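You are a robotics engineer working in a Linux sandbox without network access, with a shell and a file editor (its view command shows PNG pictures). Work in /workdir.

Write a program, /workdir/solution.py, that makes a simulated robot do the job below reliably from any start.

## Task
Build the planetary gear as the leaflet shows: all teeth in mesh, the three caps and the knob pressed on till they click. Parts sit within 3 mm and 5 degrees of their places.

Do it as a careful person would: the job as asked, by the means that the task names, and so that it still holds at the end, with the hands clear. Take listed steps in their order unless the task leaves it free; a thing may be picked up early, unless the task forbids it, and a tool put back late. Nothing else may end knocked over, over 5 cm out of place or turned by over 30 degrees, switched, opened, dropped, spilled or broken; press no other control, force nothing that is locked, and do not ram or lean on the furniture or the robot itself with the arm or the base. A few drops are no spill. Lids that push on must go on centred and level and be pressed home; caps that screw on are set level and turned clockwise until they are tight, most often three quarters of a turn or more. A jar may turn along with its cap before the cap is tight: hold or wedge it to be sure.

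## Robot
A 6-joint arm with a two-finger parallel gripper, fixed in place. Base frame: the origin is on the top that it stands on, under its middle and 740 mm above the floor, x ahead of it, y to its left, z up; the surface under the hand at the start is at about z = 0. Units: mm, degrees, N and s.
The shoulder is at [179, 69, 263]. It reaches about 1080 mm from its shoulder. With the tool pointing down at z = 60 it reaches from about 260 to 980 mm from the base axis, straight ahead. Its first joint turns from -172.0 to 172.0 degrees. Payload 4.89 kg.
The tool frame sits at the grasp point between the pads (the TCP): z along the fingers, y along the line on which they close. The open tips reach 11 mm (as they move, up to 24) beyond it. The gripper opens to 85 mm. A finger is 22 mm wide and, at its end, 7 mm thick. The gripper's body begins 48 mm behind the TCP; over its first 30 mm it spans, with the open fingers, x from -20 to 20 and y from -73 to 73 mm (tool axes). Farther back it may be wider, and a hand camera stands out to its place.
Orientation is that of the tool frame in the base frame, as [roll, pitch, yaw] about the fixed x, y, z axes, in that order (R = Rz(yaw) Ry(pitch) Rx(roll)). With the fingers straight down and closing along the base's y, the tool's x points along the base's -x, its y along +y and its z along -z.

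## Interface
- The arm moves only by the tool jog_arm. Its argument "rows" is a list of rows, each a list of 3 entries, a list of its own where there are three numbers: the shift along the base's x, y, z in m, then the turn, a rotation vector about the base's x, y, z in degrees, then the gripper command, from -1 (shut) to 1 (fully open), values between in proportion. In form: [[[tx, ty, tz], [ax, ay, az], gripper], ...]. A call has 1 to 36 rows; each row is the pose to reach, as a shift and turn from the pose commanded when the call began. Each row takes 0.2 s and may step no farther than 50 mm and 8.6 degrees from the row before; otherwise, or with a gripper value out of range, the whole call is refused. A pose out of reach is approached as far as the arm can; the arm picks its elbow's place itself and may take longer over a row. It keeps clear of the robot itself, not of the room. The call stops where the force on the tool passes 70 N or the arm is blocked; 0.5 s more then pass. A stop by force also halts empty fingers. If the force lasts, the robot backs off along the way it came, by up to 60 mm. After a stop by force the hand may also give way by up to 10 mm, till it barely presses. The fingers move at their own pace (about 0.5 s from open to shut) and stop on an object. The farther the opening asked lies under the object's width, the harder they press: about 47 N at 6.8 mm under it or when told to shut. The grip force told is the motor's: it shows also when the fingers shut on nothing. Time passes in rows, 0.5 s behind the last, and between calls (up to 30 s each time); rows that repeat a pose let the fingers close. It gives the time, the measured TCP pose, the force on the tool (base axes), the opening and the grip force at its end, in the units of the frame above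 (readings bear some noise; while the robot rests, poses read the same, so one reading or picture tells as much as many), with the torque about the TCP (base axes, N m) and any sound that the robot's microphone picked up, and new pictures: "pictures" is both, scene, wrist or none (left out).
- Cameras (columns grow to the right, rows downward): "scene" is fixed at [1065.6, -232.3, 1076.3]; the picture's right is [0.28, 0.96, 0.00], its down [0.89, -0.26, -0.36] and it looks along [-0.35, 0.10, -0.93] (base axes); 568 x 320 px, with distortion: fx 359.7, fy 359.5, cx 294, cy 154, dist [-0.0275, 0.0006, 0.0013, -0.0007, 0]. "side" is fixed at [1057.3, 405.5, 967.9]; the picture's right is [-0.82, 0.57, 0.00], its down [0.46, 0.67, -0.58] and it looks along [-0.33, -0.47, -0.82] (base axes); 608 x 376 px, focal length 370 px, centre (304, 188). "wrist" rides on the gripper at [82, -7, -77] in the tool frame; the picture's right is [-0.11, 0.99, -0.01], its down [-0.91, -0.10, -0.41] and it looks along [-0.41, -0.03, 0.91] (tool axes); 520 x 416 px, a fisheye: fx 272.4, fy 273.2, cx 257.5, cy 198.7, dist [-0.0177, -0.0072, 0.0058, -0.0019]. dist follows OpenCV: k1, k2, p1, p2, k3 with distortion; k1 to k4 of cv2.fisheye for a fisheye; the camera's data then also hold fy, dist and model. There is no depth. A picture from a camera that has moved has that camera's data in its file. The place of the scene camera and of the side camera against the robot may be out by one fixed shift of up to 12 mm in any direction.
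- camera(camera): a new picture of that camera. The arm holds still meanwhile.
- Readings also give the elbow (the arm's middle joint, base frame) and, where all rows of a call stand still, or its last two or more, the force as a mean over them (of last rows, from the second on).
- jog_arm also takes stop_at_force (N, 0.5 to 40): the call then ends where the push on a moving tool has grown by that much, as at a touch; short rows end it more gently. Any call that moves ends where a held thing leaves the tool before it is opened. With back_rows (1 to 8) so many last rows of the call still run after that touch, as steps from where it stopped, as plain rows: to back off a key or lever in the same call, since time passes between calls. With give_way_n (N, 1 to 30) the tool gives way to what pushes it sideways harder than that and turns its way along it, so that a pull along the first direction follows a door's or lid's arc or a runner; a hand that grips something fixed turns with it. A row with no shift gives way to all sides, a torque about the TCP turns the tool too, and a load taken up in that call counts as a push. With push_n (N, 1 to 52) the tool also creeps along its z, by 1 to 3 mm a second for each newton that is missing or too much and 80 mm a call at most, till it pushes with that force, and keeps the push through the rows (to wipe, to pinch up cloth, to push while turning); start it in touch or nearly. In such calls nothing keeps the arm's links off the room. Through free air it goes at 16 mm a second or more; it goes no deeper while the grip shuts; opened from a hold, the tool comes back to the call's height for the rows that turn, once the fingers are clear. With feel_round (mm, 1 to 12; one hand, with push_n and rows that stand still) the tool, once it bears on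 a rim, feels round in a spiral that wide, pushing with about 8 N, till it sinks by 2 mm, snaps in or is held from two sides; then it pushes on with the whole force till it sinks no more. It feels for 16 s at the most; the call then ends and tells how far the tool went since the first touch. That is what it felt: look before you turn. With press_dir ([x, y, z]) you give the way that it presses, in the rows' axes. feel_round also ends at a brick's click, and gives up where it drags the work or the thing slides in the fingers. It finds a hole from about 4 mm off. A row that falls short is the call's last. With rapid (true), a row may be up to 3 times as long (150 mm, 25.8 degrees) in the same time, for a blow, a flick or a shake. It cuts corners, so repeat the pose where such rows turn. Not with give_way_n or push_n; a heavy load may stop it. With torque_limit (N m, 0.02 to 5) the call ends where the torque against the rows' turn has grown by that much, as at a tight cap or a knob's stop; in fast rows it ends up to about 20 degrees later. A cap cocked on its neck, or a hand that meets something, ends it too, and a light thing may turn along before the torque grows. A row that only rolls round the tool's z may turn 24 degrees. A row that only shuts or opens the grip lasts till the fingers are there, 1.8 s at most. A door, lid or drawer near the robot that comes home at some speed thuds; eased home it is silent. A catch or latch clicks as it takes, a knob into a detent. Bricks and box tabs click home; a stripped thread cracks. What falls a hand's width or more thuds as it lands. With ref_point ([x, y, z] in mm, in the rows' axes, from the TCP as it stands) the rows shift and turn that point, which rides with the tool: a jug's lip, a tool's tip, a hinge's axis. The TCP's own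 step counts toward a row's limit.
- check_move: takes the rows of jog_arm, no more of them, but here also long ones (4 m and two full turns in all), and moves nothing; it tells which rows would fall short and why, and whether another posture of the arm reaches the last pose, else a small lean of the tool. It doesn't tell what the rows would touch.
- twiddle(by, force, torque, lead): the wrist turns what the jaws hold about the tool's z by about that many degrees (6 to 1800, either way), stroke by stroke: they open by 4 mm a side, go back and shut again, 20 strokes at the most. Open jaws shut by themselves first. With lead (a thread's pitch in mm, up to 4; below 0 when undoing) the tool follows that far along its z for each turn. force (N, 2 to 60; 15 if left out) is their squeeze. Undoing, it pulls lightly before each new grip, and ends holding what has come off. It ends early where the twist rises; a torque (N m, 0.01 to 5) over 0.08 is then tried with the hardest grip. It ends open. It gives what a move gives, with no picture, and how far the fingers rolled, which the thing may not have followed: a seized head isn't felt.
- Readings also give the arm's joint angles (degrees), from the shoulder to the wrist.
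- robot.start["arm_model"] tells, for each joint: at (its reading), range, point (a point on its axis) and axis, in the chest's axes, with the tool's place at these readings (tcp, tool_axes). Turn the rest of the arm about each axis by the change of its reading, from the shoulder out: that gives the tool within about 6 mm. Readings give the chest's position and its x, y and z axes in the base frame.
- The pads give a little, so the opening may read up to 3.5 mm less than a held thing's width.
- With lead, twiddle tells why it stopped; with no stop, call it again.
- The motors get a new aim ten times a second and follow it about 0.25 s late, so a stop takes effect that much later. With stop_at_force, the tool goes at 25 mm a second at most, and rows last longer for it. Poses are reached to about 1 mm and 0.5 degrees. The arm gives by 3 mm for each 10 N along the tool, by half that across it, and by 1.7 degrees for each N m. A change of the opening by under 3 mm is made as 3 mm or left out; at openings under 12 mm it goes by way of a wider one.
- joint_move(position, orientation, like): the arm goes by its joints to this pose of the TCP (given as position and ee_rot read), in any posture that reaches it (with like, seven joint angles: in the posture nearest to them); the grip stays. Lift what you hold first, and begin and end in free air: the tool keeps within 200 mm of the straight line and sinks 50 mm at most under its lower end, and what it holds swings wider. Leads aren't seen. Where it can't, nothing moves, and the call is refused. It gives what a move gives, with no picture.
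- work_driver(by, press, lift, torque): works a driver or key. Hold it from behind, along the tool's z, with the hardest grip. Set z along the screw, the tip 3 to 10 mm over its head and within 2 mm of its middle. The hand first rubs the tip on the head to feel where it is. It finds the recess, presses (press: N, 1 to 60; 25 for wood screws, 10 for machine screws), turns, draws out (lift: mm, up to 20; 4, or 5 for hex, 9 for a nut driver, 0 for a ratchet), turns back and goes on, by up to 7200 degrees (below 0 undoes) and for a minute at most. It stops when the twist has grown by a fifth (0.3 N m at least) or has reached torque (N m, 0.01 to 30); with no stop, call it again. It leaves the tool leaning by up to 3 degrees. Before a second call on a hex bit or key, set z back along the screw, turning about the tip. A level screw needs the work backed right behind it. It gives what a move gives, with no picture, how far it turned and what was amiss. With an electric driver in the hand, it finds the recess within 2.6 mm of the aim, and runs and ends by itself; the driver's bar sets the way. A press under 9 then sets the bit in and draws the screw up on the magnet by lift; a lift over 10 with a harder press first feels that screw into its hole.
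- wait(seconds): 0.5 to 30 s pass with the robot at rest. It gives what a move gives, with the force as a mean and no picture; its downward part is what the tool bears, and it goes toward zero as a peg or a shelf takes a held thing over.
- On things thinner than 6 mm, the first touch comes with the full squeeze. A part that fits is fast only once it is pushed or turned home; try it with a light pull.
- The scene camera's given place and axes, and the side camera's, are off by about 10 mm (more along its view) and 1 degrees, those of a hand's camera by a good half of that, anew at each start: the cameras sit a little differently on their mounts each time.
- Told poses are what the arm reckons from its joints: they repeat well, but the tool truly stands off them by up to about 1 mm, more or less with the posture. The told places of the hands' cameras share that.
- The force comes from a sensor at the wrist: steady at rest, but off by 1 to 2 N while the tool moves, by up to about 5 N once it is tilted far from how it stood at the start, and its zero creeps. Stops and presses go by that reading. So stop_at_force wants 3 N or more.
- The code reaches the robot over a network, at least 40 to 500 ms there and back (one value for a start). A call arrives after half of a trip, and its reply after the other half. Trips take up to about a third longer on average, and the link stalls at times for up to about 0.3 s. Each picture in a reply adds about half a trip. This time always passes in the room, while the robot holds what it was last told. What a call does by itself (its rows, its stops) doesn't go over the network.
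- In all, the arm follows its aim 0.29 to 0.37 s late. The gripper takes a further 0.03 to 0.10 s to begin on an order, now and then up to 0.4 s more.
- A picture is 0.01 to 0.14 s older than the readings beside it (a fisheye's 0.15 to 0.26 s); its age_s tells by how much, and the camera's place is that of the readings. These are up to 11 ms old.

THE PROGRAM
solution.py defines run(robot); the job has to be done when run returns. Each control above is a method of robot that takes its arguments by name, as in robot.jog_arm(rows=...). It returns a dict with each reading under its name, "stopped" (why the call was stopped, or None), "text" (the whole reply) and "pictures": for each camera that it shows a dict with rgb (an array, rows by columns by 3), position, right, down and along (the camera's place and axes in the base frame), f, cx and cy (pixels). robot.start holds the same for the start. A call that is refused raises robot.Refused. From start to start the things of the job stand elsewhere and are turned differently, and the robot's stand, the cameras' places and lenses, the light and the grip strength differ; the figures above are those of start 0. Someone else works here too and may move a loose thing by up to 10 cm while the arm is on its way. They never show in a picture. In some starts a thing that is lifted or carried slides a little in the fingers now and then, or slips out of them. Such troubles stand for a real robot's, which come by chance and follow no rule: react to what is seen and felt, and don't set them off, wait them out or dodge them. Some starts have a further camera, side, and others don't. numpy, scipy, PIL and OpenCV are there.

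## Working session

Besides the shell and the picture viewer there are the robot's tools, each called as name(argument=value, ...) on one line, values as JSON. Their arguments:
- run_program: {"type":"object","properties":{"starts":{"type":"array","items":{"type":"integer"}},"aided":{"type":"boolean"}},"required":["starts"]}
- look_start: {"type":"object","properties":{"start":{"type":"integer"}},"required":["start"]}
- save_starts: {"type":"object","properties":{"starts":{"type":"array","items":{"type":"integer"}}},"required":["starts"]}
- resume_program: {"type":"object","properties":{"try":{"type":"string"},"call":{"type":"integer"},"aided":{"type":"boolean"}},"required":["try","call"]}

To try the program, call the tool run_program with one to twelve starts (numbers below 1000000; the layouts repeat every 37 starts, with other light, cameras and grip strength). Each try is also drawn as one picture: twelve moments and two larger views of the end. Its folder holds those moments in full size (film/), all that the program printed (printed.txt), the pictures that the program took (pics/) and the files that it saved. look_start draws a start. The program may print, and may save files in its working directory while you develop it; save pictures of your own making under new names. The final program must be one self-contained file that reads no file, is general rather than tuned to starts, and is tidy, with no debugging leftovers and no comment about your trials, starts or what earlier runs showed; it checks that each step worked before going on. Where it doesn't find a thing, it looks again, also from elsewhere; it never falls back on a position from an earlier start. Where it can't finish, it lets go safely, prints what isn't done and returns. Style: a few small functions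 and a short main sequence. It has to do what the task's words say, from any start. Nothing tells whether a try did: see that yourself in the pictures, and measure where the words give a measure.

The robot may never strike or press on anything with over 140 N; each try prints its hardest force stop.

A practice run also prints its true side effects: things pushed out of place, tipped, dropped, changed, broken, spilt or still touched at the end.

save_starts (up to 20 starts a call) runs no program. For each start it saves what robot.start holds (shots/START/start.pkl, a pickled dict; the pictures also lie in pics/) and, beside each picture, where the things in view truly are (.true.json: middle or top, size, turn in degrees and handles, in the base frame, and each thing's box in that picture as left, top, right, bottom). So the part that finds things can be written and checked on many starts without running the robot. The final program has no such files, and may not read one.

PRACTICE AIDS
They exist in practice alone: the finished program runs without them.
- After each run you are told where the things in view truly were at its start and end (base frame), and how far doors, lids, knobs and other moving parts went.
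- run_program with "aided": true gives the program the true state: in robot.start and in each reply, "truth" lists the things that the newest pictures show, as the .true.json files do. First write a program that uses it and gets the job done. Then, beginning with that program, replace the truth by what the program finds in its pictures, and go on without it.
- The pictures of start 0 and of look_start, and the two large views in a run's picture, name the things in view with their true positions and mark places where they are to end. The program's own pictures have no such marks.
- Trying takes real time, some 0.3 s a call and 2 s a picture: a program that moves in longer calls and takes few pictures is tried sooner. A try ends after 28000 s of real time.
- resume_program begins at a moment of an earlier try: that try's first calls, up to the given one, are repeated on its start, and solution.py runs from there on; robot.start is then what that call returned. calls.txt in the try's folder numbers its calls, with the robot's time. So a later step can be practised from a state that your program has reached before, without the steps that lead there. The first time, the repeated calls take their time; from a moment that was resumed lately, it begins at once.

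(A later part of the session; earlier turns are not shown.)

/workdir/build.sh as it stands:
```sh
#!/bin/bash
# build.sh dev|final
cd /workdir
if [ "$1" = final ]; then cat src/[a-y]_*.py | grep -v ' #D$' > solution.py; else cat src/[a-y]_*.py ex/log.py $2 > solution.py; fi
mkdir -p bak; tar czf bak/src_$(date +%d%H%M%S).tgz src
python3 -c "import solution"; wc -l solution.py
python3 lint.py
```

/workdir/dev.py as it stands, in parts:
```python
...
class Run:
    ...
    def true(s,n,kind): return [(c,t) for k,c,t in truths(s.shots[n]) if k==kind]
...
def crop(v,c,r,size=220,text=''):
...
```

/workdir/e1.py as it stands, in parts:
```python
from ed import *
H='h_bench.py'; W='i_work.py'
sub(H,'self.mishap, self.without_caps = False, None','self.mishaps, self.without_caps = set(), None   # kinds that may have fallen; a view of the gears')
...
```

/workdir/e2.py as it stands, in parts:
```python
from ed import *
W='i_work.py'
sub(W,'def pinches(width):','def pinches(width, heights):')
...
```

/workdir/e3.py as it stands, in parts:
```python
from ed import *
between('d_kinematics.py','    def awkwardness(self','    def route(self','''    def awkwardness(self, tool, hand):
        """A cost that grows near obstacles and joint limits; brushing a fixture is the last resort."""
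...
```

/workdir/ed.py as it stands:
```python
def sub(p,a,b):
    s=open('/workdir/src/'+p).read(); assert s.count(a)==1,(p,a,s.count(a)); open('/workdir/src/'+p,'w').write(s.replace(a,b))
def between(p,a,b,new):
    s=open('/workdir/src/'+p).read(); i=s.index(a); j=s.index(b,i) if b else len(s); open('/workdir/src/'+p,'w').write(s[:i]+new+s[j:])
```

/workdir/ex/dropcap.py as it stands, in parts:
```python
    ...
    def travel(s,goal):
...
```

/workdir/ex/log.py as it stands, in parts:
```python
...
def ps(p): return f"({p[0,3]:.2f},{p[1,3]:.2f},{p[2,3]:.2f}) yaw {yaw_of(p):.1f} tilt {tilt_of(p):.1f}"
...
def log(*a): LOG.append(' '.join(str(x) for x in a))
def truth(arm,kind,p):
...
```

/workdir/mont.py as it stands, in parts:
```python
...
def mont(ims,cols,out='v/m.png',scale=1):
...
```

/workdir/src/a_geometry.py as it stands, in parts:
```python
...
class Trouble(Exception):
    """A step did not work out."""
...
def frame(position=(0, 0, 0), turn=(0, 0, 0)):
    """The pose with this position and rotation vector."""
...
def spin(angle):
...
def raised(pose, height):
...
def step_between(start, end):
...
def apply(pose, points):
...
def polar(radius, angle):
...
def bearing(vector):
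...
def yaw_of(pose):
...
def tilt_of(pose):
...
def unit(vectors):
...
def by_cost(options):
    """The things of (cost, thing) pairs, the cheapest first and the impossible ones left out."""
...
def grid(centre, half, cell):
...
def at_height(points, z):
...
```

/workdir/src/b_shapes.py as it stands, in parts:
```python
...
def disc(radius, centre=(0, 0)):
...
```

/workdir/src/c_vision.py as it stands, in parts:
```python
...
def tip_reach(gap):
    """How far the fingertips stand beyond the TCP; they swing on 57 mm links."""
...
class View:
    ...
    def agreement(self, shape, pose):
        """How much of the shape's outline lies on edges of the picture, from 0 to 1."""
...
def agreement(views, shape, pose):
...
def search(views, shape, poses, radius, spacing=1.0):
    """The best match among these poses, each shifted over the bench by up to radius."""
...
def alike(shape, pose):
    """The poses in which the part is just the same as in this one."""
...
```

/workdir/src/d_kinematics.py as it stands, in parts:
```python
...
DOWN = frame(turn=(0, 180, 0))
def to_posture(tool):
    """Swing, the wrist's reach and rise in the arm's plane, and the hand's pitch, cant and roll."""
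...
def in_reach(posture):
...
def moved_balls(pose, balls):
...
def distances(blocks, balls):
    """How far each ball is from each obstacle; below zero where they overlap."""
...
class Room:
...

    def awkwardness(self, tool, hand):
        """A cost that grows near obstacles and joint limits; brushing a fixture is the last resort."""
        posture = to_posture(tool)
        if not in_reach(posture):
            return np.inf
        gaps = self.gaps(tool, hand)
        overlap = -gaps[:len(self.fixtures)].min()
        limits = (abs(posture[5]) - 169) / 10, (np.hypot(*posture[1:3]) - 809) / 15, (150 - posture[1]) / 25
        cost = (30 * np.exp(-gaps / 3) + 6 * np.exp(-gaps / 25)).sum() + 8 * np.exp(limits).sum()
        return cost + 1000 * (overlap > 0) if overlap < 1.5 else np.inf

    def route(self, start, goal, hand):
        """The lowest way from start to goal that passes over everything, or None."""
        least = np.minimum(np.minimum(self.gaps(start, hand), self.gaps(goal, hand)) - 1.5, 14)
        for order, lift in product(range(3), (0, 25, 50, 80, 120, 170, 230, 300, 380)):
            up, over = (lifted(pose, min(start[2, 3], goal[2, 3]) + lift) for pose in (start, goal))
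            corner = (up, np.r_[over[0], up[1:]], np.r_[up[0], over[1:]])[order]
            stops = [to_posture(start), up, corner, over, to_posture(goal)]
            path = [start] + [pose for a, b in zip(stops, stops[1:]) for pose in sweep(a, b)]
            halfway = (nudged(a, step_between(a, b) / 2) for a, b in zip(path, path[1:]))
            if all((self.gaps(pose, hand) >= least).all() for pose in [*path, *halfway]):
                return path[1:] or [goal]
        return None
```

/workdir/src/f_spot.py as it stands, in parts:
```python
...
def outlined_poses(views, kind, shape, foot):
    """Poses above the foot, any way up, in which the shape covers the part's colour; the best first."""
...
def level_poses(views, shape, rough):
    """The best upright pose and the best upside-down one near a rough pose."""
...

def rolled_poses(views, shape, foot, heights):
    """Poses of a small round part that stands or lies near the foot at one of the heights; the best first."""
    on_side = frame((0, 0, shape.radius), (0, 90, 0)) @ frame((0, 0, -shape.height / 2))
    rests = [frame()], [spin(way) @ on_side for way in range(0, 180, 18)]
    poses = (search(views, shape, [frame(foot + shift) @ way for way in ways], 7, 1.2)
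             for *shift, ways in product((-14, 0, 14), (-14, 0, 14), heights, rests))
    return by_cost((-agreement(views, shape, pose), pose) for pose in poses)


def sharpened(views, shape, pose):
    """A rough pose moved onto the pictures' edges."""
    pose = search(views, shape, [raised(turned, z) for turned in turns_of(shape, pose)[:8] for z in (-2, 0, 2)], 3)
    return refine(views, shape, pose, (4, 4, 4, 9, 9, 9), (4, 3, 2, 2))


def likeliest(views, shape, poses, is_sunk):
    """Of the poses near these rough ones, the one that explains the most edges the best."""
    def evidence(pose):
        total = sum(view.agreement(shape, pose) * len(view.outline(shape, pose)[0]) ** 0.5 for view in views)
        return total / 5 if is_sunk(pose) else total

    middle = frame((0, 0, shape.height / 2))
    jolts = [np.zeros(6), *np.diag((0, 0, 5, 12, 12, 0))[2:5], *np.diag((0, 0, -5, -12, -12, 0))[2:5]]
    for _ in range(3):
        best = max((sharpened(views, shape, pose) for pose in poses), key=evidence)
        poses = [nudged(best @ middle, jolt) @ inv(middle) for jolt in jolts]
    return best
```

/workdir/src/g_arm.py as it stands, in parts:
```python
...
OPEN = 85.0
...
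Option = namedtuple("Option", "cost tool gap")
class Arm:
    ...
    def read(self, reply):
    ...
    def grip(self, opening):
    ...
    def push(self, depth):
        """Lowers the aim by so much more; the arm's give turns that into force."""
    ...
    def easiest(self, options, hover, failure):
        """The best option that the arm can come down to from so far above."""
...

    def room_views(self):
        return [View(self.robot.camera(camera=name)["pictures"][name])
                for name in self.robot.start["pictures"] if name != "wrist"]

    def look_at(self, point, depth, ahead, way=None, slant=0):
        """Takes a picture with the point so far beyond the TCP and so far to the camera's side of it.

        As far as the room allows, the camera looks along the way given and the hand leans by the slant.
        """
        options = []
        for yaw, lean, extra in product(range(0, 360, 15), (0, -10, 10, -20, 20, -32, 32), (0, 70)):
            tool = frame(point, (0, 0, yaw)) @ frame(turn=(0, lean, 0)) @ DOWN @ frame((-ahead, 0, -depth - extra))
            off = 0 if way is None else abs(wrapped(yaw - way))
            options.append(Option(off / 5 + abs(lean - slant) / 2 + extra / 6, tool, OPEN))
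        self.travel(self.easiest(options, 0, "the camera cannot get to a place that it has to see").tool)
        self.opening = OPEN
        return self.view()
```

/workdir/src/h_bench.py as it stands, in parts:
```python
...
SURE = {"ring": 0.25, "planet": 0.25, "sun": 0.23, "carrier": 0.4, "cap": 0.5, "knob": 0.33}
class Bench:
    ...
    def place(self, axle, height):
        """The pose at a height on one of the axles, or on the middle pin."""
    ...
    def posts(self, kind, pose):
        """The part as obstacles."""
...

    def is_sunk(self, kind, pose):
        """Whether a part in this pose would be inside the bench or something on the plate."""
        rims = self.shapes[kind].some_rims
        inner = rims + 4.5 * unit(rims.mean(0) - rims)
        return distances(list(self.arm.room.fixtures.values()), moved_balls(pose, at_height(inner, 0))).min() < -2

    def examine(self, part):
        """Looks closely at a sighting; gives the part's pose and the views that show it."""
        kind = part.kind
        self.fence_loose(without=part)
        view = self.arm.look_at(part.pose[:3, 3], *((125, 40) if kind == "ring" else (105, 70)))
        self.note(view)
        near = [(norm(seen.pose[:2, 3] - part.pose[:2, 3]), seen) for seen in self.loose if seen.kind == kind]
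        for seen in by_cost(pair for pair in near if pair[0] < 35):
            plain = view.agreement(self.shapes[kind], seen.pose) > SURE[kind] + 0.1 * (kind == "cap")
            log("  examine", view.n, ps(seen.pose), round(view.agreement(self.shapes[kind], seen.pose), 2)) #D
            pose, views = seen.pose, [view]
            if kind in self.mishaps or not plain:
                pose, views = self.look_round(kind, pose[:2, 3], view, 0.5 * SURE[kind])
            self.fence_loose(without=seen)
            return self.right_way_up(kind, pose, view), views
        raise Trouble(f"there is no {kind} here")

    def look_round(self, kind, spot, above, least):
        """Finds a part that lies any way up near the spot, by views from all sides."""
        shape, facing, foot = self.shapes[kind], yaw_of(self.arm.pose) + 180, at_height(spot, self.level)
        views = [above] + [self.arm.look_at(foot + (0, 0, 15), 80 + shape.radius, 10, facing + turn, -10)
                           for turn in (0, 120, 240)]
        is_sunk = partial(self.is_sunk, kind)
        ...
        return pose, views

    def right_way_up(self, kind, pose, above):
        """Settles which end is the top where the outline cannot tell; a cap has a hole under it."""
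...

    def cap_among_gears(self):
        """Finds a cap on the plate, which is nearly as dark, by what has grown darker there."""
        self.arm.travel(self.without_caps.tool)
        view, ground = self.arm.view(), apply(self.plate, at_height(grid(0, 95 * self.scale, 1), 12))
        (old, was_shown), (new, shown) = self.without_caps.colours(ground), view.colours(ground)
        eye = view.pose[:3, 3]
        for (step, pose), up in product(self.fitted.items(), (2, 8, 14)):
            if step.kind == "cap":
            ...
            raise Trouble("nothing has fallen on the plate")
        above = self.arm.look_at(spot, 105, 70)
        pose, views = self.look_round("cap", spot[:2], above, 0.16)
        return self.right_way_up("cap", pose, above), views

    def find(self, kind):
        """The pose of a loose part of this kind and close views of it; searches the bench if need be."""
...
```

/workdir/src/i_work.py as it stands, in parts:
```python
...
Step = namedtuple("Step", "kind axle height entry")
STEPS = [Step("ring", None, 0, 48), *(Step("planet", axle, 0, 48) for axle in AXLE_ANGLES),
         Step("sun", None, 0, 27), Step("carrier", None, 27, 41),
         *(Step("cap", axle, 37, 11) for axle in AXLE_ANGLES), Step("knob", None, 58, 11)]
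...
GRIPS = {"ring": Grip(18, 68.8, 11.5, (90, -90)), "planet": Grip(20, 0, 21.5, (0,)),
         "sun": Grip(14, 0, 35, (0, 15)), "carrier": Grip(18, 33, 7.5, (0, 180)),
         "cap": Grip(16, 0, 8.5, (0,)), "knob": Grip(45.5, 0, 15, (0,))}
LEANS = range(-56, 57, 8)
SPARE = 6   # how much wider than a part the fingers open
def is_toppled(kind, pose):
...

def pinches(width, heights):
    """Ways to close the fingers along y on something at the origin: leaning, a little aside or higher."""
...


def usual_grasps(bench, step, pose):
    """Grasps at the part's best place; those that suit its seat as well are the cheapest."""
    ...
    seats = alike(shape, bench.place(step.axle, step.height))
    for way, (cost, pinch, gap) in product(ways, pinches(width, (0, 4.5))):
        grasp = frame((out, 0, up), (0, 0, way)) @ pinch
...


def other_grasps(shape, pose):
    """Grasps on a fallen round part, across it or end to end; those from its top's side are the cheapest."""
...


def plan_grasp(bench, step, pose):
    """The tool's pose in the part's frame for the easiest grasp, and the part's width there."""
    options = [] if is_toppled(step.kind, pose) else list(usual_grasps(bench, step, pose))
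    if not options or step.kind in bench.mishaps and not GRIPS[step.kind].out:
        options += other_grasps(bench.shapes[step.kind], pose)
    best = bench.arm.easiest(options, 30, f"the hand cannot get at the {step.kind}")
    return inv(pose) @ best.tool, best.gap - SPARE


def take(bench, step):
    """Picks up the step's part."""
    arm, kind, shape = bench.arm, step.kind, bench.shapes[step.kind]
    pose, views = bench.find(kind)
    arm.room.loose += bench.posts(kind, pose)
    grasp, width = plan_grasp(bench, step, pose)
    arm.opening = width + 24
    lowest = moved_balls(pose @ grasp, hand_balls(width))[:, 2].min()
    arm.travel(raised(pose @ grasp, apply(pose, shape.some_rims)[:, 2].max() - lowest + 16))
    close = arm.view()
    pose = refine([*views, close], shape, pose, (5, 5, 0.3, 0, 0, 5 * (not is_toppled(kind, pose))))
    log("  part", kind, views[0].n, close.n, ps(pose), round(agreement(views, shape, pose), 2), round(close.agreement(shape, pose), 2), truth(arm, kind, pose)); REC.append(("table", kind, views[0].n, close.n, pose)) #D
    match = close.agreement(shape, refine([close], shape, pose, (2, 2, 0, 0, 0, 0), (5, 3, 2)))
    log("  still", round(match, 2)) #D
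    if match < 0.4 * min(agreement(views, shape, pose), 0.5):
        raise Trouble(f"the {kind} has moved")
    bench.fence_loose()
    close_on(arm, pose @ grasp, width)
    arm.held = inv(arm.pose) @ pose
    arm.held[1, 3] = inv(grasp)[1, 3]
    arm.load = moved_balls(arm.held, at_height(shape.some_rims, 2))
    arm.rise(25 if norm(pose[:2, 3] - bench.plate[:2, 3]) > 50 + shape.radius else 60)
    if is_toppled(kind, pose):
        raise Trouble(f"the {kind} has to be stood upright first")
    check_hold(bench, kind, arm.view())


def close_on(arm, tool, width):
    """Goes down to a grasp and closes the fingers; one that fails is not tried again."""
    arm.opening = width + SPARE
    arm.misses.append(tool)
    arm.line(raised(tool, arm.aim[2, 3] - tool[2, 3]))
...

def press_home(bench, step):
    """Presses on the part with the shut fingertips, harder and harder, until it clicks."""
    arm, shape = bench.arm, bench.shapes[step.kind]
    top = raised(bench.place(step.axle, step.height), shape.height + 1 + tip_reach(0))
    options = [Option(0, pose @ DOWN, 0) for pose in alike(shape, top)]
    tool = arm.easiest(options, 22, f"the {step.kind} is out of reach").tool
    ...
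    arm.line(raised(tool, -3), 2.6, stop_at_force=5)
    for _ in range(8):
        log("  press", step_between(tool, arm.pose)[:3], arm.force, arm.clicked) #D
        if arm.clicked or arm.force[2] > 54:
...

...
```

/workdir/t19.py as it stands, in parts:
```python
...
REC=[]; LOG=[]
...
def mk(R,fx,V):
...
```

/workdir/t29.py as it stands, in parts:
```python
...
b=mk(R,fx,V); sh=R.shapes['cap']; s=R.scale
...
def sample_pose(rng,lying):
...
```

```bash
cd /workdir && cat > e4.py <<'E'
from ed import *
H='h_bench.py'; W='i_work.py'
between('d_kinematics.py','    def awkwardness(self','    def route(self','''    def awkwardness(self, tool, hand):
        """A cost that grows near obstacles and joint limits, and is infinite beyond them."""
        posture = to_posture(tool)
        gaps = self.gaps(tool, hand) if in_reach(posture) else np.array([-1])
        if gaps[:len(self.fixtures)].min() < 0:
            return np.inf
        limits = (abs(posture[5]) - 169) / 10, (np.hypot(*posture[1:3]) - 809) / 15, (150 - posture[1]) / 25
        return (30 * np.exp(-gaps / 3) + 6 * np.exp(-gaps / 25)).sum() + 8 * np.exp(limits).sum()

''')
between('f_spot.py','def rolled_poses','def sharpened','''def rolled_poses(views, shape, point, floors):
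    """Poses of a small round part that stands or lies on one of the floors, in line with the point; the best first."""
    eye, upright = views[0].pose[:3, 3], frame((0, 0, -shape.height / 2))
    middles = eye + np.outer(floors + shape.radius - eye[2], point - eye) / (point - eye)[2]
    rests = [upright], [spin(way) @ frame(turn=(0, 90, 0)) @ upright for way in range(0, 180, 18)]
    poses = (search(views, shape, [frame(middle + (x, y, 0)) @ way for way in ways], 6, 1.2)
             for middle, x, y, ways in product(middles, (-5, 5), (-5, 5), rests))
    return by_cost((-agreement(views, shape, pose), pose) for pose in poses)


''')
sub('f_spot.py','def likeliest(views, shape, poses, is_sunk):','def likeliest(views, shape, poses, can_rest):')
sub('f_spot.py','total / 5 if is_sunk(pose) else total','total if can_rest(pose) else total / 5')
between(H,'    def is_sunk(self','    def examine','''    def can_rest(self, kind, pose):
        """Whether a part in this pose would touch something without being sunk in anything."""
        rims, fixtures = self.shapes[kind].some_rims, list(self.arm.room.fixtures.values())
        outer, inner = (distances(fixtures, moved_balls(pose, at_height(points, 0))).min()
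                        for points in (rims, rims + 4.5 * unit(rims.mean(0) - rims)))
        return outer < 5 and inner > -2

''')
sub(H,'self.look_round(kind, pose[:2, 3], view, 0.5 * SURE[kind])','self.look_round(kind, apply(pose, (0, 0, 12)), view, 0.5 * SURE[kind])')
between(H,'    def look_round(self','    def right_way_up','''    def look_round(self, kind, point, first, least):
        """Finds a part that the first view shows at the point, any way up, by views from all sides."""
        shape, facing, can_rest = self.shapes[kind], yaw_of(self.arm.pose) + 180, partial(self.can_rest, kind)
        views = [first] + [self.arm.look_at(point, 80 + shape.radius, 10, facing + turn, -10) for turn in (0, 120, 240)]
        if kind == "cap":
            poses = rolled_poses(views, shape, point, self.level + np.multiply((0, 11.5, 25, 48), self.scale))
        else:
            poses = outlined_poses(views, kind, shape, at_height(point[:2], self.level))
        poses = sorted(poses, key=can_rest, reverse=True)[:10]
        pose = likeliest(views, shape, poses + level_poses(views, shape, poses[0]), can_rest)
        log("  any way", views[-1].n, ps(pose), round(agreement(views, shape, pose), 2), truth(self.arm, kind, pose)); REC.append(("any", kind, [v.n for v in views], (point[:2], point[2]), pose, list(self.arm.room.fixtures.values()))) #D
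        if agreement(views, shape, pose) < least or not can_rest(pose):
            raise Trouble(f"there is no {kind} here")
        return pose, views

''')
sub(H,'''        above = self.arm.look_at(spot, 105, 70)
        pose, views = self.look_round("cap", spot[:2], above, 0.16)
        return self.right_way_up("cap", pose, above), views
''','''        pose, views = self.look_round("cap", spot, view, 0.16)
        return self.right_way_up("cap", pose, self.arm.look_at(pose[:3, 3], 105, 70)), views
''')
E
python3 e4.py; cat > t32.py <<'E'
from t19 import *
import re
for name in sys.argv[1:]:
    R=Run(name); txt=open(R.d+'/log.txt').read(); done=set()
    ch={int(b):int(a) for a,b in re.findall(r'change (\d+) (\d+)',txt)}
    for e in [e for e in R.rec if e[0]=='any' and e[1]=='cap']:
        _,kind,ns,seen,pose,fx=e; sh=R.shapes['cap']
        n0=ns[0] if ns[0] in ch else ns[0]-1
        if n0 not in ch: continue
        view=R.view(n0); V=[view]+[R.view(n) for n in ns[1:]]; b=mk(R,fx,V+[view]*3)
        b.without_caps=R.view(ch[n0]); b.arm.travel=lambda g:0; b.arm.view=lambda:view
        T=[(c,t) for j in ns for c,t in R.true(j,'cap')]
        seats=[x[3] for x in R.rec if x[0]=='seated' and x[1]=='cap' and x[2]<n0]
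        b.fitted={Step('cap',k,0,0):s for k,s in enumerate(seats) if any(norm(c-apply(s,(0,0,7.5)))<4 for c,t in T)}
        T=[(c,t) for c,t in T if all(norm(c-apply(s,(0,0,7.5)))>4 for s in seats)]
        del REC[:]; t0=time.time()
        with suppress(Trouble): b.cap_among_gears()
        if not REC: continue
        p=REC[0][4]; m=apply(p,(0,0,sh.height/2)); c,t=min(T,key=lambda x:norm(x[0]-m),default=(m+999,dict(tilt=0)))
        print(name[4:],ns[-1],(c-m).round(),(c-apply(pose,(0,0,sh.height/2))).round(),'tilt %.0f/%.0f ag %.2f t %.0f'%(tilt_of(p),t['tilt'],agreement(V,sh,p),time.time()-t0),flush=True)
E
(OMP_NUM_THREADS=1 python3 t32.py 020_start{23,13,16,19,2,4} > o1.txt &  OMP_NUM_THREADS=1 python3 t32.py 020_start{17,6,7,8} 019_start{23,12,24} > o0.txt; wait); cat o1.txt o0.txt
```

```text
start23 49 [ 0.  1. -1.] [ 1. -0. -5.] tilt 5/0 ag 0.31 t 3
start23 59 [ 1. -1. -0.] [ -8. -19. -19.] tilt 93/86 ag 0.21 t 3
start23 69 [1. 1. 0.] [  2. -11. -35.] tilt 85/86 ag 0.22 t 3
start23 79 [1. 1. 0.] [1. 1. 0.] tilt 83/86 ag 0.22 t 3
start23 89 [-0.  1. -0.] [-0.  1. -0.] tilt 88/90 ag 0.24 t 3
start23 99 [ 1.  1. -0.] [ 1.  0. -0.] tilt 89/90 ag 0.23 t 3
start23 109 [ 2. -2. -7.] [ 23.   5. -46.] tilt 112/90 ag 0.23 t 3
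start23 119 [ 0.  0. -0.] [ 23.   5. -46.] tilt 88/90 ag 0.22 t 3
start13 54 [ 0. -0.  1.] [ 0. -0.  1.] tilt 92/90 ag 0.53 t 3
start13 73 [  71. -261.  -24.] [  91. -247.   -8.] tilt 84/0 ag 0.16 t 3
start13 92 [ 0. -1.  0.] [ 0. -1.  0.] tilt 173/0 ag 0.47 t 3
start16 54 [-1. -0.  0.] [-0. -0.  0.] tilt 178/0 ag 0.46 t 3
start16 63 [-159.  346.   -4.] [-159.  332.    1.] tilt 61/0 ag 0.15 t 3
start19 54 [ 0. -0.  0.] [ 1. -0.  0.] tilt 6/0 ag 0.39 t 3
start19 63 [-71. 248.  -8.] [-93. 252.   1.] tilt 100/0 ag 0.17 t 3
start2 82 [-1.  0.  1.] [-1.  1.  1.] tilt 6/0 ag 0.49 t 3
start17 49 [ 0. -0.  1.] [ 0. -0.  1.] tilt 90/90 ag 0.28 t 3
start17 59 [-0.  0.  1.] [0. 0. 1.] tilt 92/90 ag 0.27 t 3
start17 69 [-0.  0.  1.] [-0.  1.  1.] tilt 94/90 ag 0.24 t 3
start17 79 [-0.  0.  1.] [0. 0. 1.] tilt 93/90 ag 0.26 t 3
start17 89 [-0.  0.  1.] [0. 0. 0.] tilt 91/90 ag 0.27 t 3
start17 99 [-0.  1.  1.] [-0.  0.  1.] tilt 95/90 ag 0.25 t 3
start17 109 [-0.  0.  1.] [-0.  0.  0.] tilt 93/90 ag 0.30 t 3
start17 119 [-0.  0.  1.] [-0.  0.  1.] tilt 93/90 ag 0.28 t 3
start6 57 [ 1. -0.  0.] [ 1. -0.  0.] tilt 1/0 ag 0.41 t 3
start6 84 [ 0. -1.  1.] [ 1. -0. -1.] tilt 88/86 ag 0.27 t 3
start6 94 [ 0. -1. -1.] [ 0. -0. -1.] tilt 93/88 ag 0.29 t 3
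start7 54 [ 0. -0.  0.] [ 0. -0.  0.] tilt 84/86 ag 0.31 t 3
start7 64 [1. 1. 0.] [1. 1. 1.] tilt 88/90 ag 0.28 t 3
start7 74 [0. 0. 0.] [ 0. -0.  0.] tilt 86/89 ag 0.30 t 3
start7 84 [-0. -0.  0.] [ 1. -0.  5.] tilt 10/90 ag 0.23 t 3
start7 122 [ 0.  0. -0.] [ 0.  0. -0.] tilt 7/0 ag 0.36 t 3
start23 49 [ 0.  1. -1.] [2. 2. 4.] tilt 6/0 ag 0.29 t 3
start23 91 [-1.  1. -2.] [0. 1. 0.] tilt 87/68 ag 0.19 t 3
start23 123 [-2.  1. -1.] [-1. -1. -8.] tilt 84/68 ag 0.21 t 3
start23 144 [-2.  1. -1.] [-1. -2. -8.] tilt 84/68 ag 0.22 t 3
start23 164 [ 19. -17. -30.] [-4.  2. -8.] tilt 85/68 ag 0.19 t 3
start23 184 [-2.  1. -1.] [-1. -1. -8.] tilt 84/68 ag 0.20 t 3
start12 65 [-0.  1.  1.] [-0.  1.  1.] tilt 4/0 ag 0.31 t 3
start24 77 [ 0. -1.  0.] [ 1. -1.  1.] tilt 2/0 ag 0.40 t 3
```

```bash
cd /workdir && grep -H "change" runs/020_*/log.txt | sed 's/runs.020_start//; s/.log.txt//; s/\[ */[/' | awk '{print $1,$4,$8}' | tr '\n' ';' | cut -c1-2500; cat > t27.py <<'E'
from dev import *
import re
ims=[]
for name,n in (('020_start13',69),('020_start16',59),('020_start19',59)):
    R=Run(name); txt=open(R.d+'/log.txt').read()
    m=re.search(r'change (\d+) %d \[([^\]]*)\]'%n,txt); c=np.array(m[2].split(),float)
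    for k in (int(m[1]),n): ims.append(crop(R.view(k),c,50,220,str(k)))
mont(ims,6)
E
python3 t27.py
```

```text
1: [0.4 -0.11;1: [0.58 -0.04;1: [0.2 -0.12;1: [-0.52 -0.37;1: [-0.17 -0.09;1: [-0.8 -0.49;1: [-0.68 0.16;1: [-0. -0.23;1: [0.42 0.2;1: [-0.01 0.1;1: [0.08 0.73;1: [0.13 -0.16;1: [-0.29 0.46;1: [0.11 -0.13;13: [0.22 -0.06;13: [0.05 -0.;13: [0.1 -0.;13: [0.56 -0.03;13: [-0.09 -0.19;13: [-0.1 0.03;13: [-0.04 -0.03;13: [0.63 -0.12;13: 50 0.19856279;13: in force;13: 60 0.091190636;13: [0.17 0.35;13: 69 0.19493619;13: 79 0.10030647;13: 88 0.37035394;13: [0.44 0.07;13: [0.46 0.2;13: [0.16 -0.04;16: [0.15 0.02;16: [0.3 -0.2;16: [0.26 -0.12;16: [-0.06 -0.12;16: [0.27 -0.21;16: [0.22 0.1;16: [0.03 0.14;16: [0.7 0.;16: [1.06 0.09;16: 50 0.4857259;16: [-0.12 0.05;16: [-0.16 -0.82;16: 59 0.19276388;16: 69 0.06502778;16: [0.15 0.09;16: [-0.08 0.36;17: [0.05 0.15;17: [0.1 0.09;17: [0.31 0.11;17: [0.38 0.24;17: [0.06 0.01;17: 45 ];17: 55 ];17: 65 ];17: 75 ];17: 85 ];17: 95 ];17: 105 ];17: 115 ];19: [0.15 0.15;19: [0.93 -0.13;19: [0.46 -0.21;19: [-0.13 -0.08;19: [-0.12 0.04;19: [0.1 0.18;19: [0.2 -0.3;19: 50 0.49751747;19: [0.41 -0.24;19: 59 0.31095597;19: 69 0.17139658;19: 78 0.16257294;19: [0.08 -0.;19: [0.46 -0.11;2: [0.17 -0.21;2: [-0.58 1.07;2: [-0.22 0.04;2: [-0.27 -0.78;2: [-0.34 0.14;2: [-0.3 -0.07;2: [-0.51 -0.26;2: [0.14 -0.23;2: [-0.19 0.03;2: [0.89 -0.09;2: [0.79 0.12;2: [0.09 0.12;2: [-0.63 0.39;2: [-0.84 -0.88;2: 50 0.084379695;2: in force;2: 60 0.058405075;2: [-0.34 0.12;2: [-0.46 -0.05;2: 69 0.06719859;2: 78 0.5;2: [0.49 0.06;2: [0.14 0.42;23: [0.52 -0.11;23: [-0.06 0.02;23: [-0.23 0.04;23: [-0.36 0.03;23: [0.23 -0.09;23: [1.34 0.19;23: [0.62 -0.1;23: [0.33 -0.05;23: 45 0.4966768;23: 55 0.43604723;23: 65 0.45216978;23: 75 0.4421167;23: 85 0.4247671;23: 95 0.4336593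;23: 105 0.4054494;23: 115 0.39237455;4: [0.63 -0.35;4: [0.71 0.1;4: [0.47 0.13;4: [0.23 0.18;4: [0.38 -0.19;4: [0.33 0.05;4: [0.12 0.1;4: [-0.4 -0.22;4: 57 0.09687377;4: in force;4: 67 0.118322685;4: [0.45 -0.21;4: [0.37 0.;6: [0.53 0.11;6: [0.08 -0.09;6: [0.58 -0.08;6: [0.37 0.04;6: [0.66 -0.26;6: [0.69 -0.19;6: [0.31 -0.17;6: 53 0.5;6: [0.1 -0.09;6: [-0.77 0.46;6: 62 0.1361386;6: [-0.14 -0.11;6: 71 0.1418993;6: 80 0.4688134;6: 90 0.45932287;6: in force;6: 100 0.13698758;6: in force;6: 108 0.14292493;6: in force;6: 118 0.14454225;6: [-0.25 0.14;6: [0.24 -0.45;6: [0.07 0.27;7: [-0.11 -0.07;7: [0.27 -0.08;7: [0.3 -0.1;7: [-0.05 0.35;7: [0.58 -0.;7: [0.7 -0.05;7: [0.43 -0.05;7: [0.35 0.03;7: [0.59 0.07;7: [0.12 -0.21;7: 50 0.31176108;7: 60 0.3878454;7: 70 0.3042393;7: 80 0.34539005;7: in force;7: 9
```

View /workdir/v/m.png

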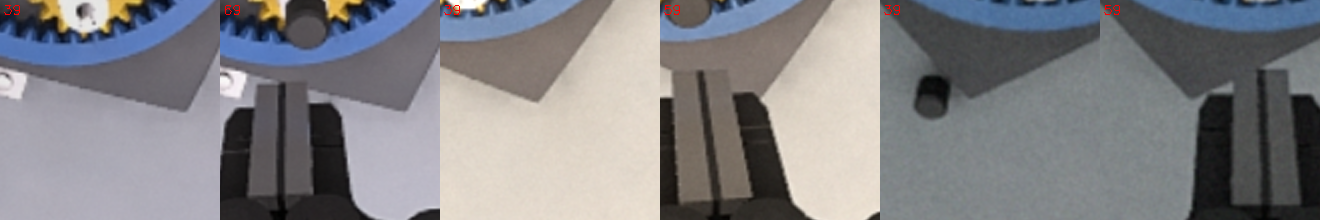

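```bash
cd /workdir && cat > e5.py <<'E'
from ed import *
H='h_bench.py'; W='i_work.py'; G='g_arm.py'
sub(G,'''        self.travel(self.easiest(options, 0, "the camera cannot get to a place that it has to see").tool)
        self.opening = OPEN
        return self.view()
''','''        return self.view_from(self.easiest(options, 0, "the camera cannot get to a place that it has to see").tool)
''')
sub(G,'''    def room_views(self):''','''    def view_from(self, tool):
        self.travel(tool)
        self.opening = OPEN
        return self.view()

    def room_views(self):''')
sub(H,'''        self.arm.travel(self.without_caps.tool)
        view, ground = self.arm.view(), apply(self.plate, at_height(grid(0, 95 * self.scale, 1), 12))
''','''        view = self.arm.view_from(self.without_caps.tool)
        eye, ground = view.pose[:3, 3], apply(self.plate, at_height(grid(0, 95 * self.scale, 1), 12))
''')
sub(H,'''        eye = view.pose[:3, 3]
        for (step''','''        for (step''')
between(W,'def pinches(','def usual_grasps','''def pinches(width, asides, heights):
    """Ways to close the fingers along y on something at the origin: leaning, a little aside or higher."""
    for lean, aside, higher in product(LEANS, asides, heights):
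        sine = np.sin(np.radians(lean))
        tips = frame((aside - 9 * sine, 0, higher + 11 * abs(sine) - 6), (0, lean, 0)) @ DOWN
        yield Option(4 * abs(aside) + 12 * higher, tips @ frame((0, 0, -tip_reach(width))), width + SPARE)


''')
sub(W,'pinches(width, (0, 4.5))','pinches(width, (0, -6, 6), (0, 4.5))')
between(W,'def other_grasps(','def plan_grasp','''def closing_lines(shape):
    """Lines on which a round part can be gripped: cost, width, frame, and the places that the pads meet."""
    end = min(shape.lumps[0][3], shape.lumps[-1][3])
    for turn in (90, -90):
        yield 360, shape.height, frame((0, 0, shape.height / 2), (turn, 0, 0)), at_height(disc(end), 0)
    for (_, low, high, radius), turn in product(shape.lumps, range(0, 360, 15)):
        for middle in np.linspace(low, high, int(high[2] - low[2]) // 9 + 2)[1:-1]:
            yield 300, 2 * radius, frame(middle, (0, 0, turn)), np.linspace(low, high, 9)


def other_grasps(shape, pose):
    """Grasps that get a good bite on a fallen part; those from its top's side are the cheapest."""
    pose = pose @ spin(bearing(pose[2]))
    for base, width, line, touched in closing_lines(shape):
        across, middle = (pose @ line)[:3, 1], (pose @ line)[:3, 3]
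        slope = np.degrees(np.arcsin(np.clip(across[2], -1, 1)))
        level = frame(middle, (0, 0, bearing(across) - 90)) @ frame(turn=(slope, 0, 0))
        for cost, pinch, gap in pinches(width, range(-8, 9, 4), (0, 3, 6)) if abs(slope) < 40 else ():
            held = inv(level @ pinch) @ pose
            x, _, z = apply(held, touched).T
            if np.minimum(11 - abs(x), tip_reach(width) - z).max() > 3:
                yield Option(base + cost + abs(slope) + 1.5 * tilt_of(DOWN @ held), level @ pinch, gap)


''')
between(W,'def plan_grasp(','    arm.opening = width + 24','''def plan_grasp(bench, step, pose):
    """The tool's pose in the part's frame for the easiest grasp, and the part's width there."""
    options = [] if is_toppled(step.kind, pose) else list(usual_grasps(bench, step, pose))
    if not options or step.kind in bench.mishaps and not GRIPS[step.kind].out:
        options += other_grasps(bench.shapes[step.kind], pose)
    try:
        best = bench.arm.easiest(options, 30, f"the {step.kind} was hemmed in")
    except Trouble:
        draw_clear(bench.arm, bench.shapes[step.kind], pose)
        raise
    return inv(pose) @ best.tool, best.gap - SPARE


def touch(arm, point):
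    """Sets the shut fingertips down on a point."""
    options = [Option(0, frame(point + (0, 0, tip_reach(0) + 1), (0, 0, yaw)) @ DOWN, 0) for yaw in range(0, 360, 15)]
    tool = arm.easiest(options, 22, "the fingertips cannot get at the part").tool
    arm.grip(0)
    arm.travel(raised(tool, 22))
    arm.line(raised(tool, -3), 2.6, stop_at_force=5)


def draw_clear(arm, shape, pose):
    """Drags a part by its top away from what is round it; one that rolls follows only half the way."""
    middle, axis = apply(pose, (0, 0, shape.height / 2)), pose[:3, 2]
    shifts = at_height(grid(0, 12, 2).reshape(-1, 2), 0)
    gaps = distances(list(arm.room.fixtures.values()), at_height(middle + shifts, 0))
    shift = shifts[np.exp(-gaps / 4).sum(0).argmin()]
    roll = (shift - axis * (shift @ axis)) * (abs(axis[2]) < 0.5) * (1, 1, 0)
    touch(arm, at_height(middle[:2], apply(pose, shape.some_rims)[:, 2].max()) - roll / 2)
    log("  draw", shift, roll, arm.force, arm.stopped and 1) #D
    arm.push(1.2)
    log("  draw", arm.force) #D
    arm.line(frame(shift + roll) @ arm.aim, 3, stop_at_force=12)
    log("  drawn", arm.force, arm.stopped and 1) #D


def take(bench, step):
    """Picks up the step's part."""
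    arm, kind, shape = bench.arm, step.kind, bench.shapes[step.kind]
    pose, views = bench.find(kind)
    arm.room.loose += bench.posts(kind, pose)
    grasp, width = plan_grasp(bench, step, pose)
''')
between(W,'def press_home(','    for _ in range(8):','''def press_home(bench, step):
    """Presses on the part with the shut fingertips, harder and harder, until it clicks."""
    arm = bench.arm
    touch(arm, apply(bench.place(step.axle, step.height), (0, 0, bench.shapes[step.kind].height)))
''')
sub(W,'log("  press", step_between(tool, arm.pose)[:3], arm.force','log("  press", arm.pose[:3, 3], arm.force')
E
python3 e5.py; sed -i 's/^SALT=.*/SALT=2/' ex/dropcap.py; ./build.sh dev ex/dropcap.py; grep -n "PRESS\|gap 0\.\|gap -\?0" runs/020_start9/moves.txt | head -8; grep -n -B4 "gap 0\.[0-9] " runs/020_start9/moves.txt | head -12
```

```text
1483 solution.py
unused: ['__getattr__', '_fit']
168:207 t 335.8 [707.3, 237.8, 105.0] [-180.0, 0.0, 174.6] F [-0.3, 0.2, -0.2] gap 0.0 30.6   
169:208 t 338.4 [707.9, 237.9, 84.5] [-180.0, 0.0, 174.8] F [-0.4, -0.3, 0.8] gap 0.0 28.4  stopped in row 10: the force on the tool changed by as much as was ask 
170:209 t 339.2 [708.0, 238.1, 84.4] [-180.0, 0.0, 174.8] F [-1.9, -0.5, 6.1] gap 0.0 27.7   
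171:210 t 340.1 [707.9, 238.0, 84.2] [179.9, 0.1, 174.9] F [-2.4, 0.4, 12.2] gap 0.0 27.8   
172:211 t 340.9 [708.0, 238.1, 83.6] [179.9, 0.1, 174.9] F [-4.8, 0.4, 20.1] gap 0.0 28.4 snap  
173:212 t 341.8 [707.8, 238.2, 83.1] [180.0, 0.0, 174.8] F [-0.5, -0.4, 2.6] gap 0.0 27.7   
174:213 t 342.8 [707.2, 237.8, 107.7] [180.0, 0.0, 174.8] F [0.4, -0.5, -0.6] gap 0.0 30.9   
175:215 t 347.4 [832.4, 420.8, 98.7] [179.7, -0.1, -44.7] F [-0.6, 0.1, -0.5] gap 0.0 30.7   
164-201 t 330.3 [709.3, 236.9, 73.5] [179.2, -8.2, 174.9] F [0.2, 0.0, -0.2] gap 23.5 0.0   
165-202 t 331.7 [708.9, 236.8, 124.0] [179.2, -8.1, 174.9] F [0.6, 0.0, 0.0] gap 23.5 0.1   
166-204 t 333.0 [737.2, 237.9, 142.3] [-180.0, 0.0, -179.8] F [-1.0, -0.2, 0.4] gap 23.5 0.1   
167-205 t 334.6 [737.2, 237.8, 142.2] [-180.0, 0.0, -179.8] F [-0.4, -0.9, -0.2] gap 85.1 0.1   PIC44
168:207 t 335.8 [707.3, 237.8, 105.0] [-180.0, 0.0, 174.6] F [-0.3, 0.2, -0.2] gap 0.0 30.6   
169:208 t 338.4 [707.9, 237.9, 84.5] [-180.0, 0.0, 174.8] F [-0.4, -0.3, 0.8] gap 0.0 28.4  stopped in row 10: the force on the tool changed by as much as was ask 
170:209 t 339.2 [708.0, 238.1, 84.4] [-180.0, 0.0, 174.8] F [-1.9, -0.5, 6.1] gap 0.0 27.7   
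171:210 t 340.1 [707.9, 238.0, 84.2] [179.9, 0.1, 174.9] F [-2.4, 0.4, 12.2] gap 0.0 27.8   
172:211 t 340.9 [708.0, 238.1, 83.6] [179.9, 0.1, 174.9] F [-4.8, 0.4, 20.1] gap 0.0 28.4 snap  
173:212 t 341.8 [707.8, 238.2, 83.1] [180.0, 0.0, 174.8] F [-0.5, -0.4, 2.6] gap 0.0 27.7   
174:213 t 342.8 [707.2, 237.8, 107.7] [180.0, 0.0, 174.8] F [0.4, -0.5, -0.6] gap 0.0 30.9   
175:215 t 347.4 [832.4, 420.8, 98.7] [179.7, -0.1, -44.7] F [-0.6, 0.1, -0.5] gap 0.0 30.7   
```

```bash
cd /workdir && cat > ex/dropcap.py <<'E'


# practice harness: caps are let go over the gears
import random
_carry=carry; DONE=set()
def carry(bench,step):
    arm=bench.arm
    if step.kind!='cap' or step in DONE or step.axle==120: return _carry(bench,step)
    DONE.add(step); rnd=random.Random(int(abs(sum(arm.robot.start['position']))*10)+step.axle+SALT)
    seat=bench.plate@frame((*polar(rnd.uniform(32,58),60+120*rnd.randrange(3)+rnd.uniform(-25,25)),rnd.uniform(55,75)))
    arm.travel(arm.easiest([Option(0,s@inv(arm.held),arm.gap+25) for s in alike(bench.shapes['cap'],seat)],0,'x').tool)
    arm.grip(arm.gap+15); log("HARNESS drop cap",ps(seat))
    raise Trouble("the part slipped out of the fingers")
SALT=0
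_take=take; T0={}
def take(bench,step):
    t=bench.arm.reply['t']
    if t-T0.setdefault(step,t)>620: raise RuntimeError('harness: step takes too long')
    return _take(bench,step)
E
./build.sh dev ex/dropcap.py; cat > t33.py <<'E'
from t29 import *
rng=np.random.default_rng(0)
for k in range(6):
    p=sample_pose(rng,1); b.arm.room.loose=b.posts('cap',p); t0=time.time()
    b.arm.grip=b.arm.travel=b.arm.push=lambda *a:0; b.arm.line=lambda *a,**k:0; b.arm.force=0; b.arm.stopped=0; del LOG[:]
    try: plan_grasp(b,STEPS[6],p)
    except Trouble as x: print(x)
    print(LOG[:2],round(time.time()-t0,1))
for kind in ('sun','planet','knob'):
    t0=time.time(); sh=R.shapes[kind]; p=frame((450,0,R.level+sh.radius),(0,90,0)); b.arm.room.loose=[]; del LOG[:]
    n=len(list(other_grasps(sh,p))); plan_grasp(b,[s for s in STEPS if s.kind==kind][0],p); print(kind,n,LOG,round(time.time()-t0,1))
    t0=time.time(); p=frame((450,0,R.level)); n=len(list(other_grasps(sh,p))); plan_grasp(b,[s for s in STEPS if s.kind==kind][0],p); print(kind,n,LOG[-1],round(time.time()-t0,1))
E
OMP_NUM_THREADS=1 python3 t33.py
```

```text
1470 solution.py
unused: ['__getattr__']
the cap was hemmed in
['  chosen 0 186 0 [  65.05  502.23   26.6    -0.      0.   -114.95] 0', '  draw [-12.   2.   0.] [-9.39 -4.05 -0.  ] 0 0'] 0.6
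['  chosen 583 740 21 [ 65.03 750.28  26.89 -39.86  -3.71  -4.45] 0'] 0.5
['  chosen 567 722 21 [ 61.31 743.76  27.02 -39.95   2.13   2.53] 0'] 0.5
the cap was hemmed in
['  chosen 0 126 0 [  66.12  503.29   26.6    -0.      0.   -113.88] 0', '  draw [-6. -2.  0.] [-0.32 -2.68 -0.  ] 0 0'] 0.5
the cap was hemmed in
['  chosen 0 121 0 [ 64.25 567.47  26.59   0.     0.   -40.75] 0', '  draw [ 10. -12.   0.] [  2.62 -13.44   0.  ] 0 0'] 0.6
['  chosen 567 720 21 [ 60.63 739.28  26.59 -39.63   5.95   7.12] 0'] 0.5
sun 4139 ['  chosen 363 372 47 [-13.23 501.92   5.36 -47.23  -9.79  -8.94] 0'] 2.3
sun 25584   chosen 239 243 20 [  -1.95  219.54  -34.26   18.3   -26.72 -126.33] 0 12.4
planet 1740 ['  chosen 351 367 55 [-12.77 534.28 -10.26 -55.33 -10.56  -7.22] 0'] 0.9
planet 6481   chosen 137 143 26 [ -12.04  235.76  -12.29   10.87  -11.81 -133.17] 0 3.8
knob 1598 ['  chosen 351 370 30 [-12.74 536.03 -11.08 -55.34 -10.53  -7.2 ] 0'] 0.9
knob 6336   chosen 33 40 51 [ -20.1   266.26    5.1    -0.      0.   -140.1 ] 0 3.8
```

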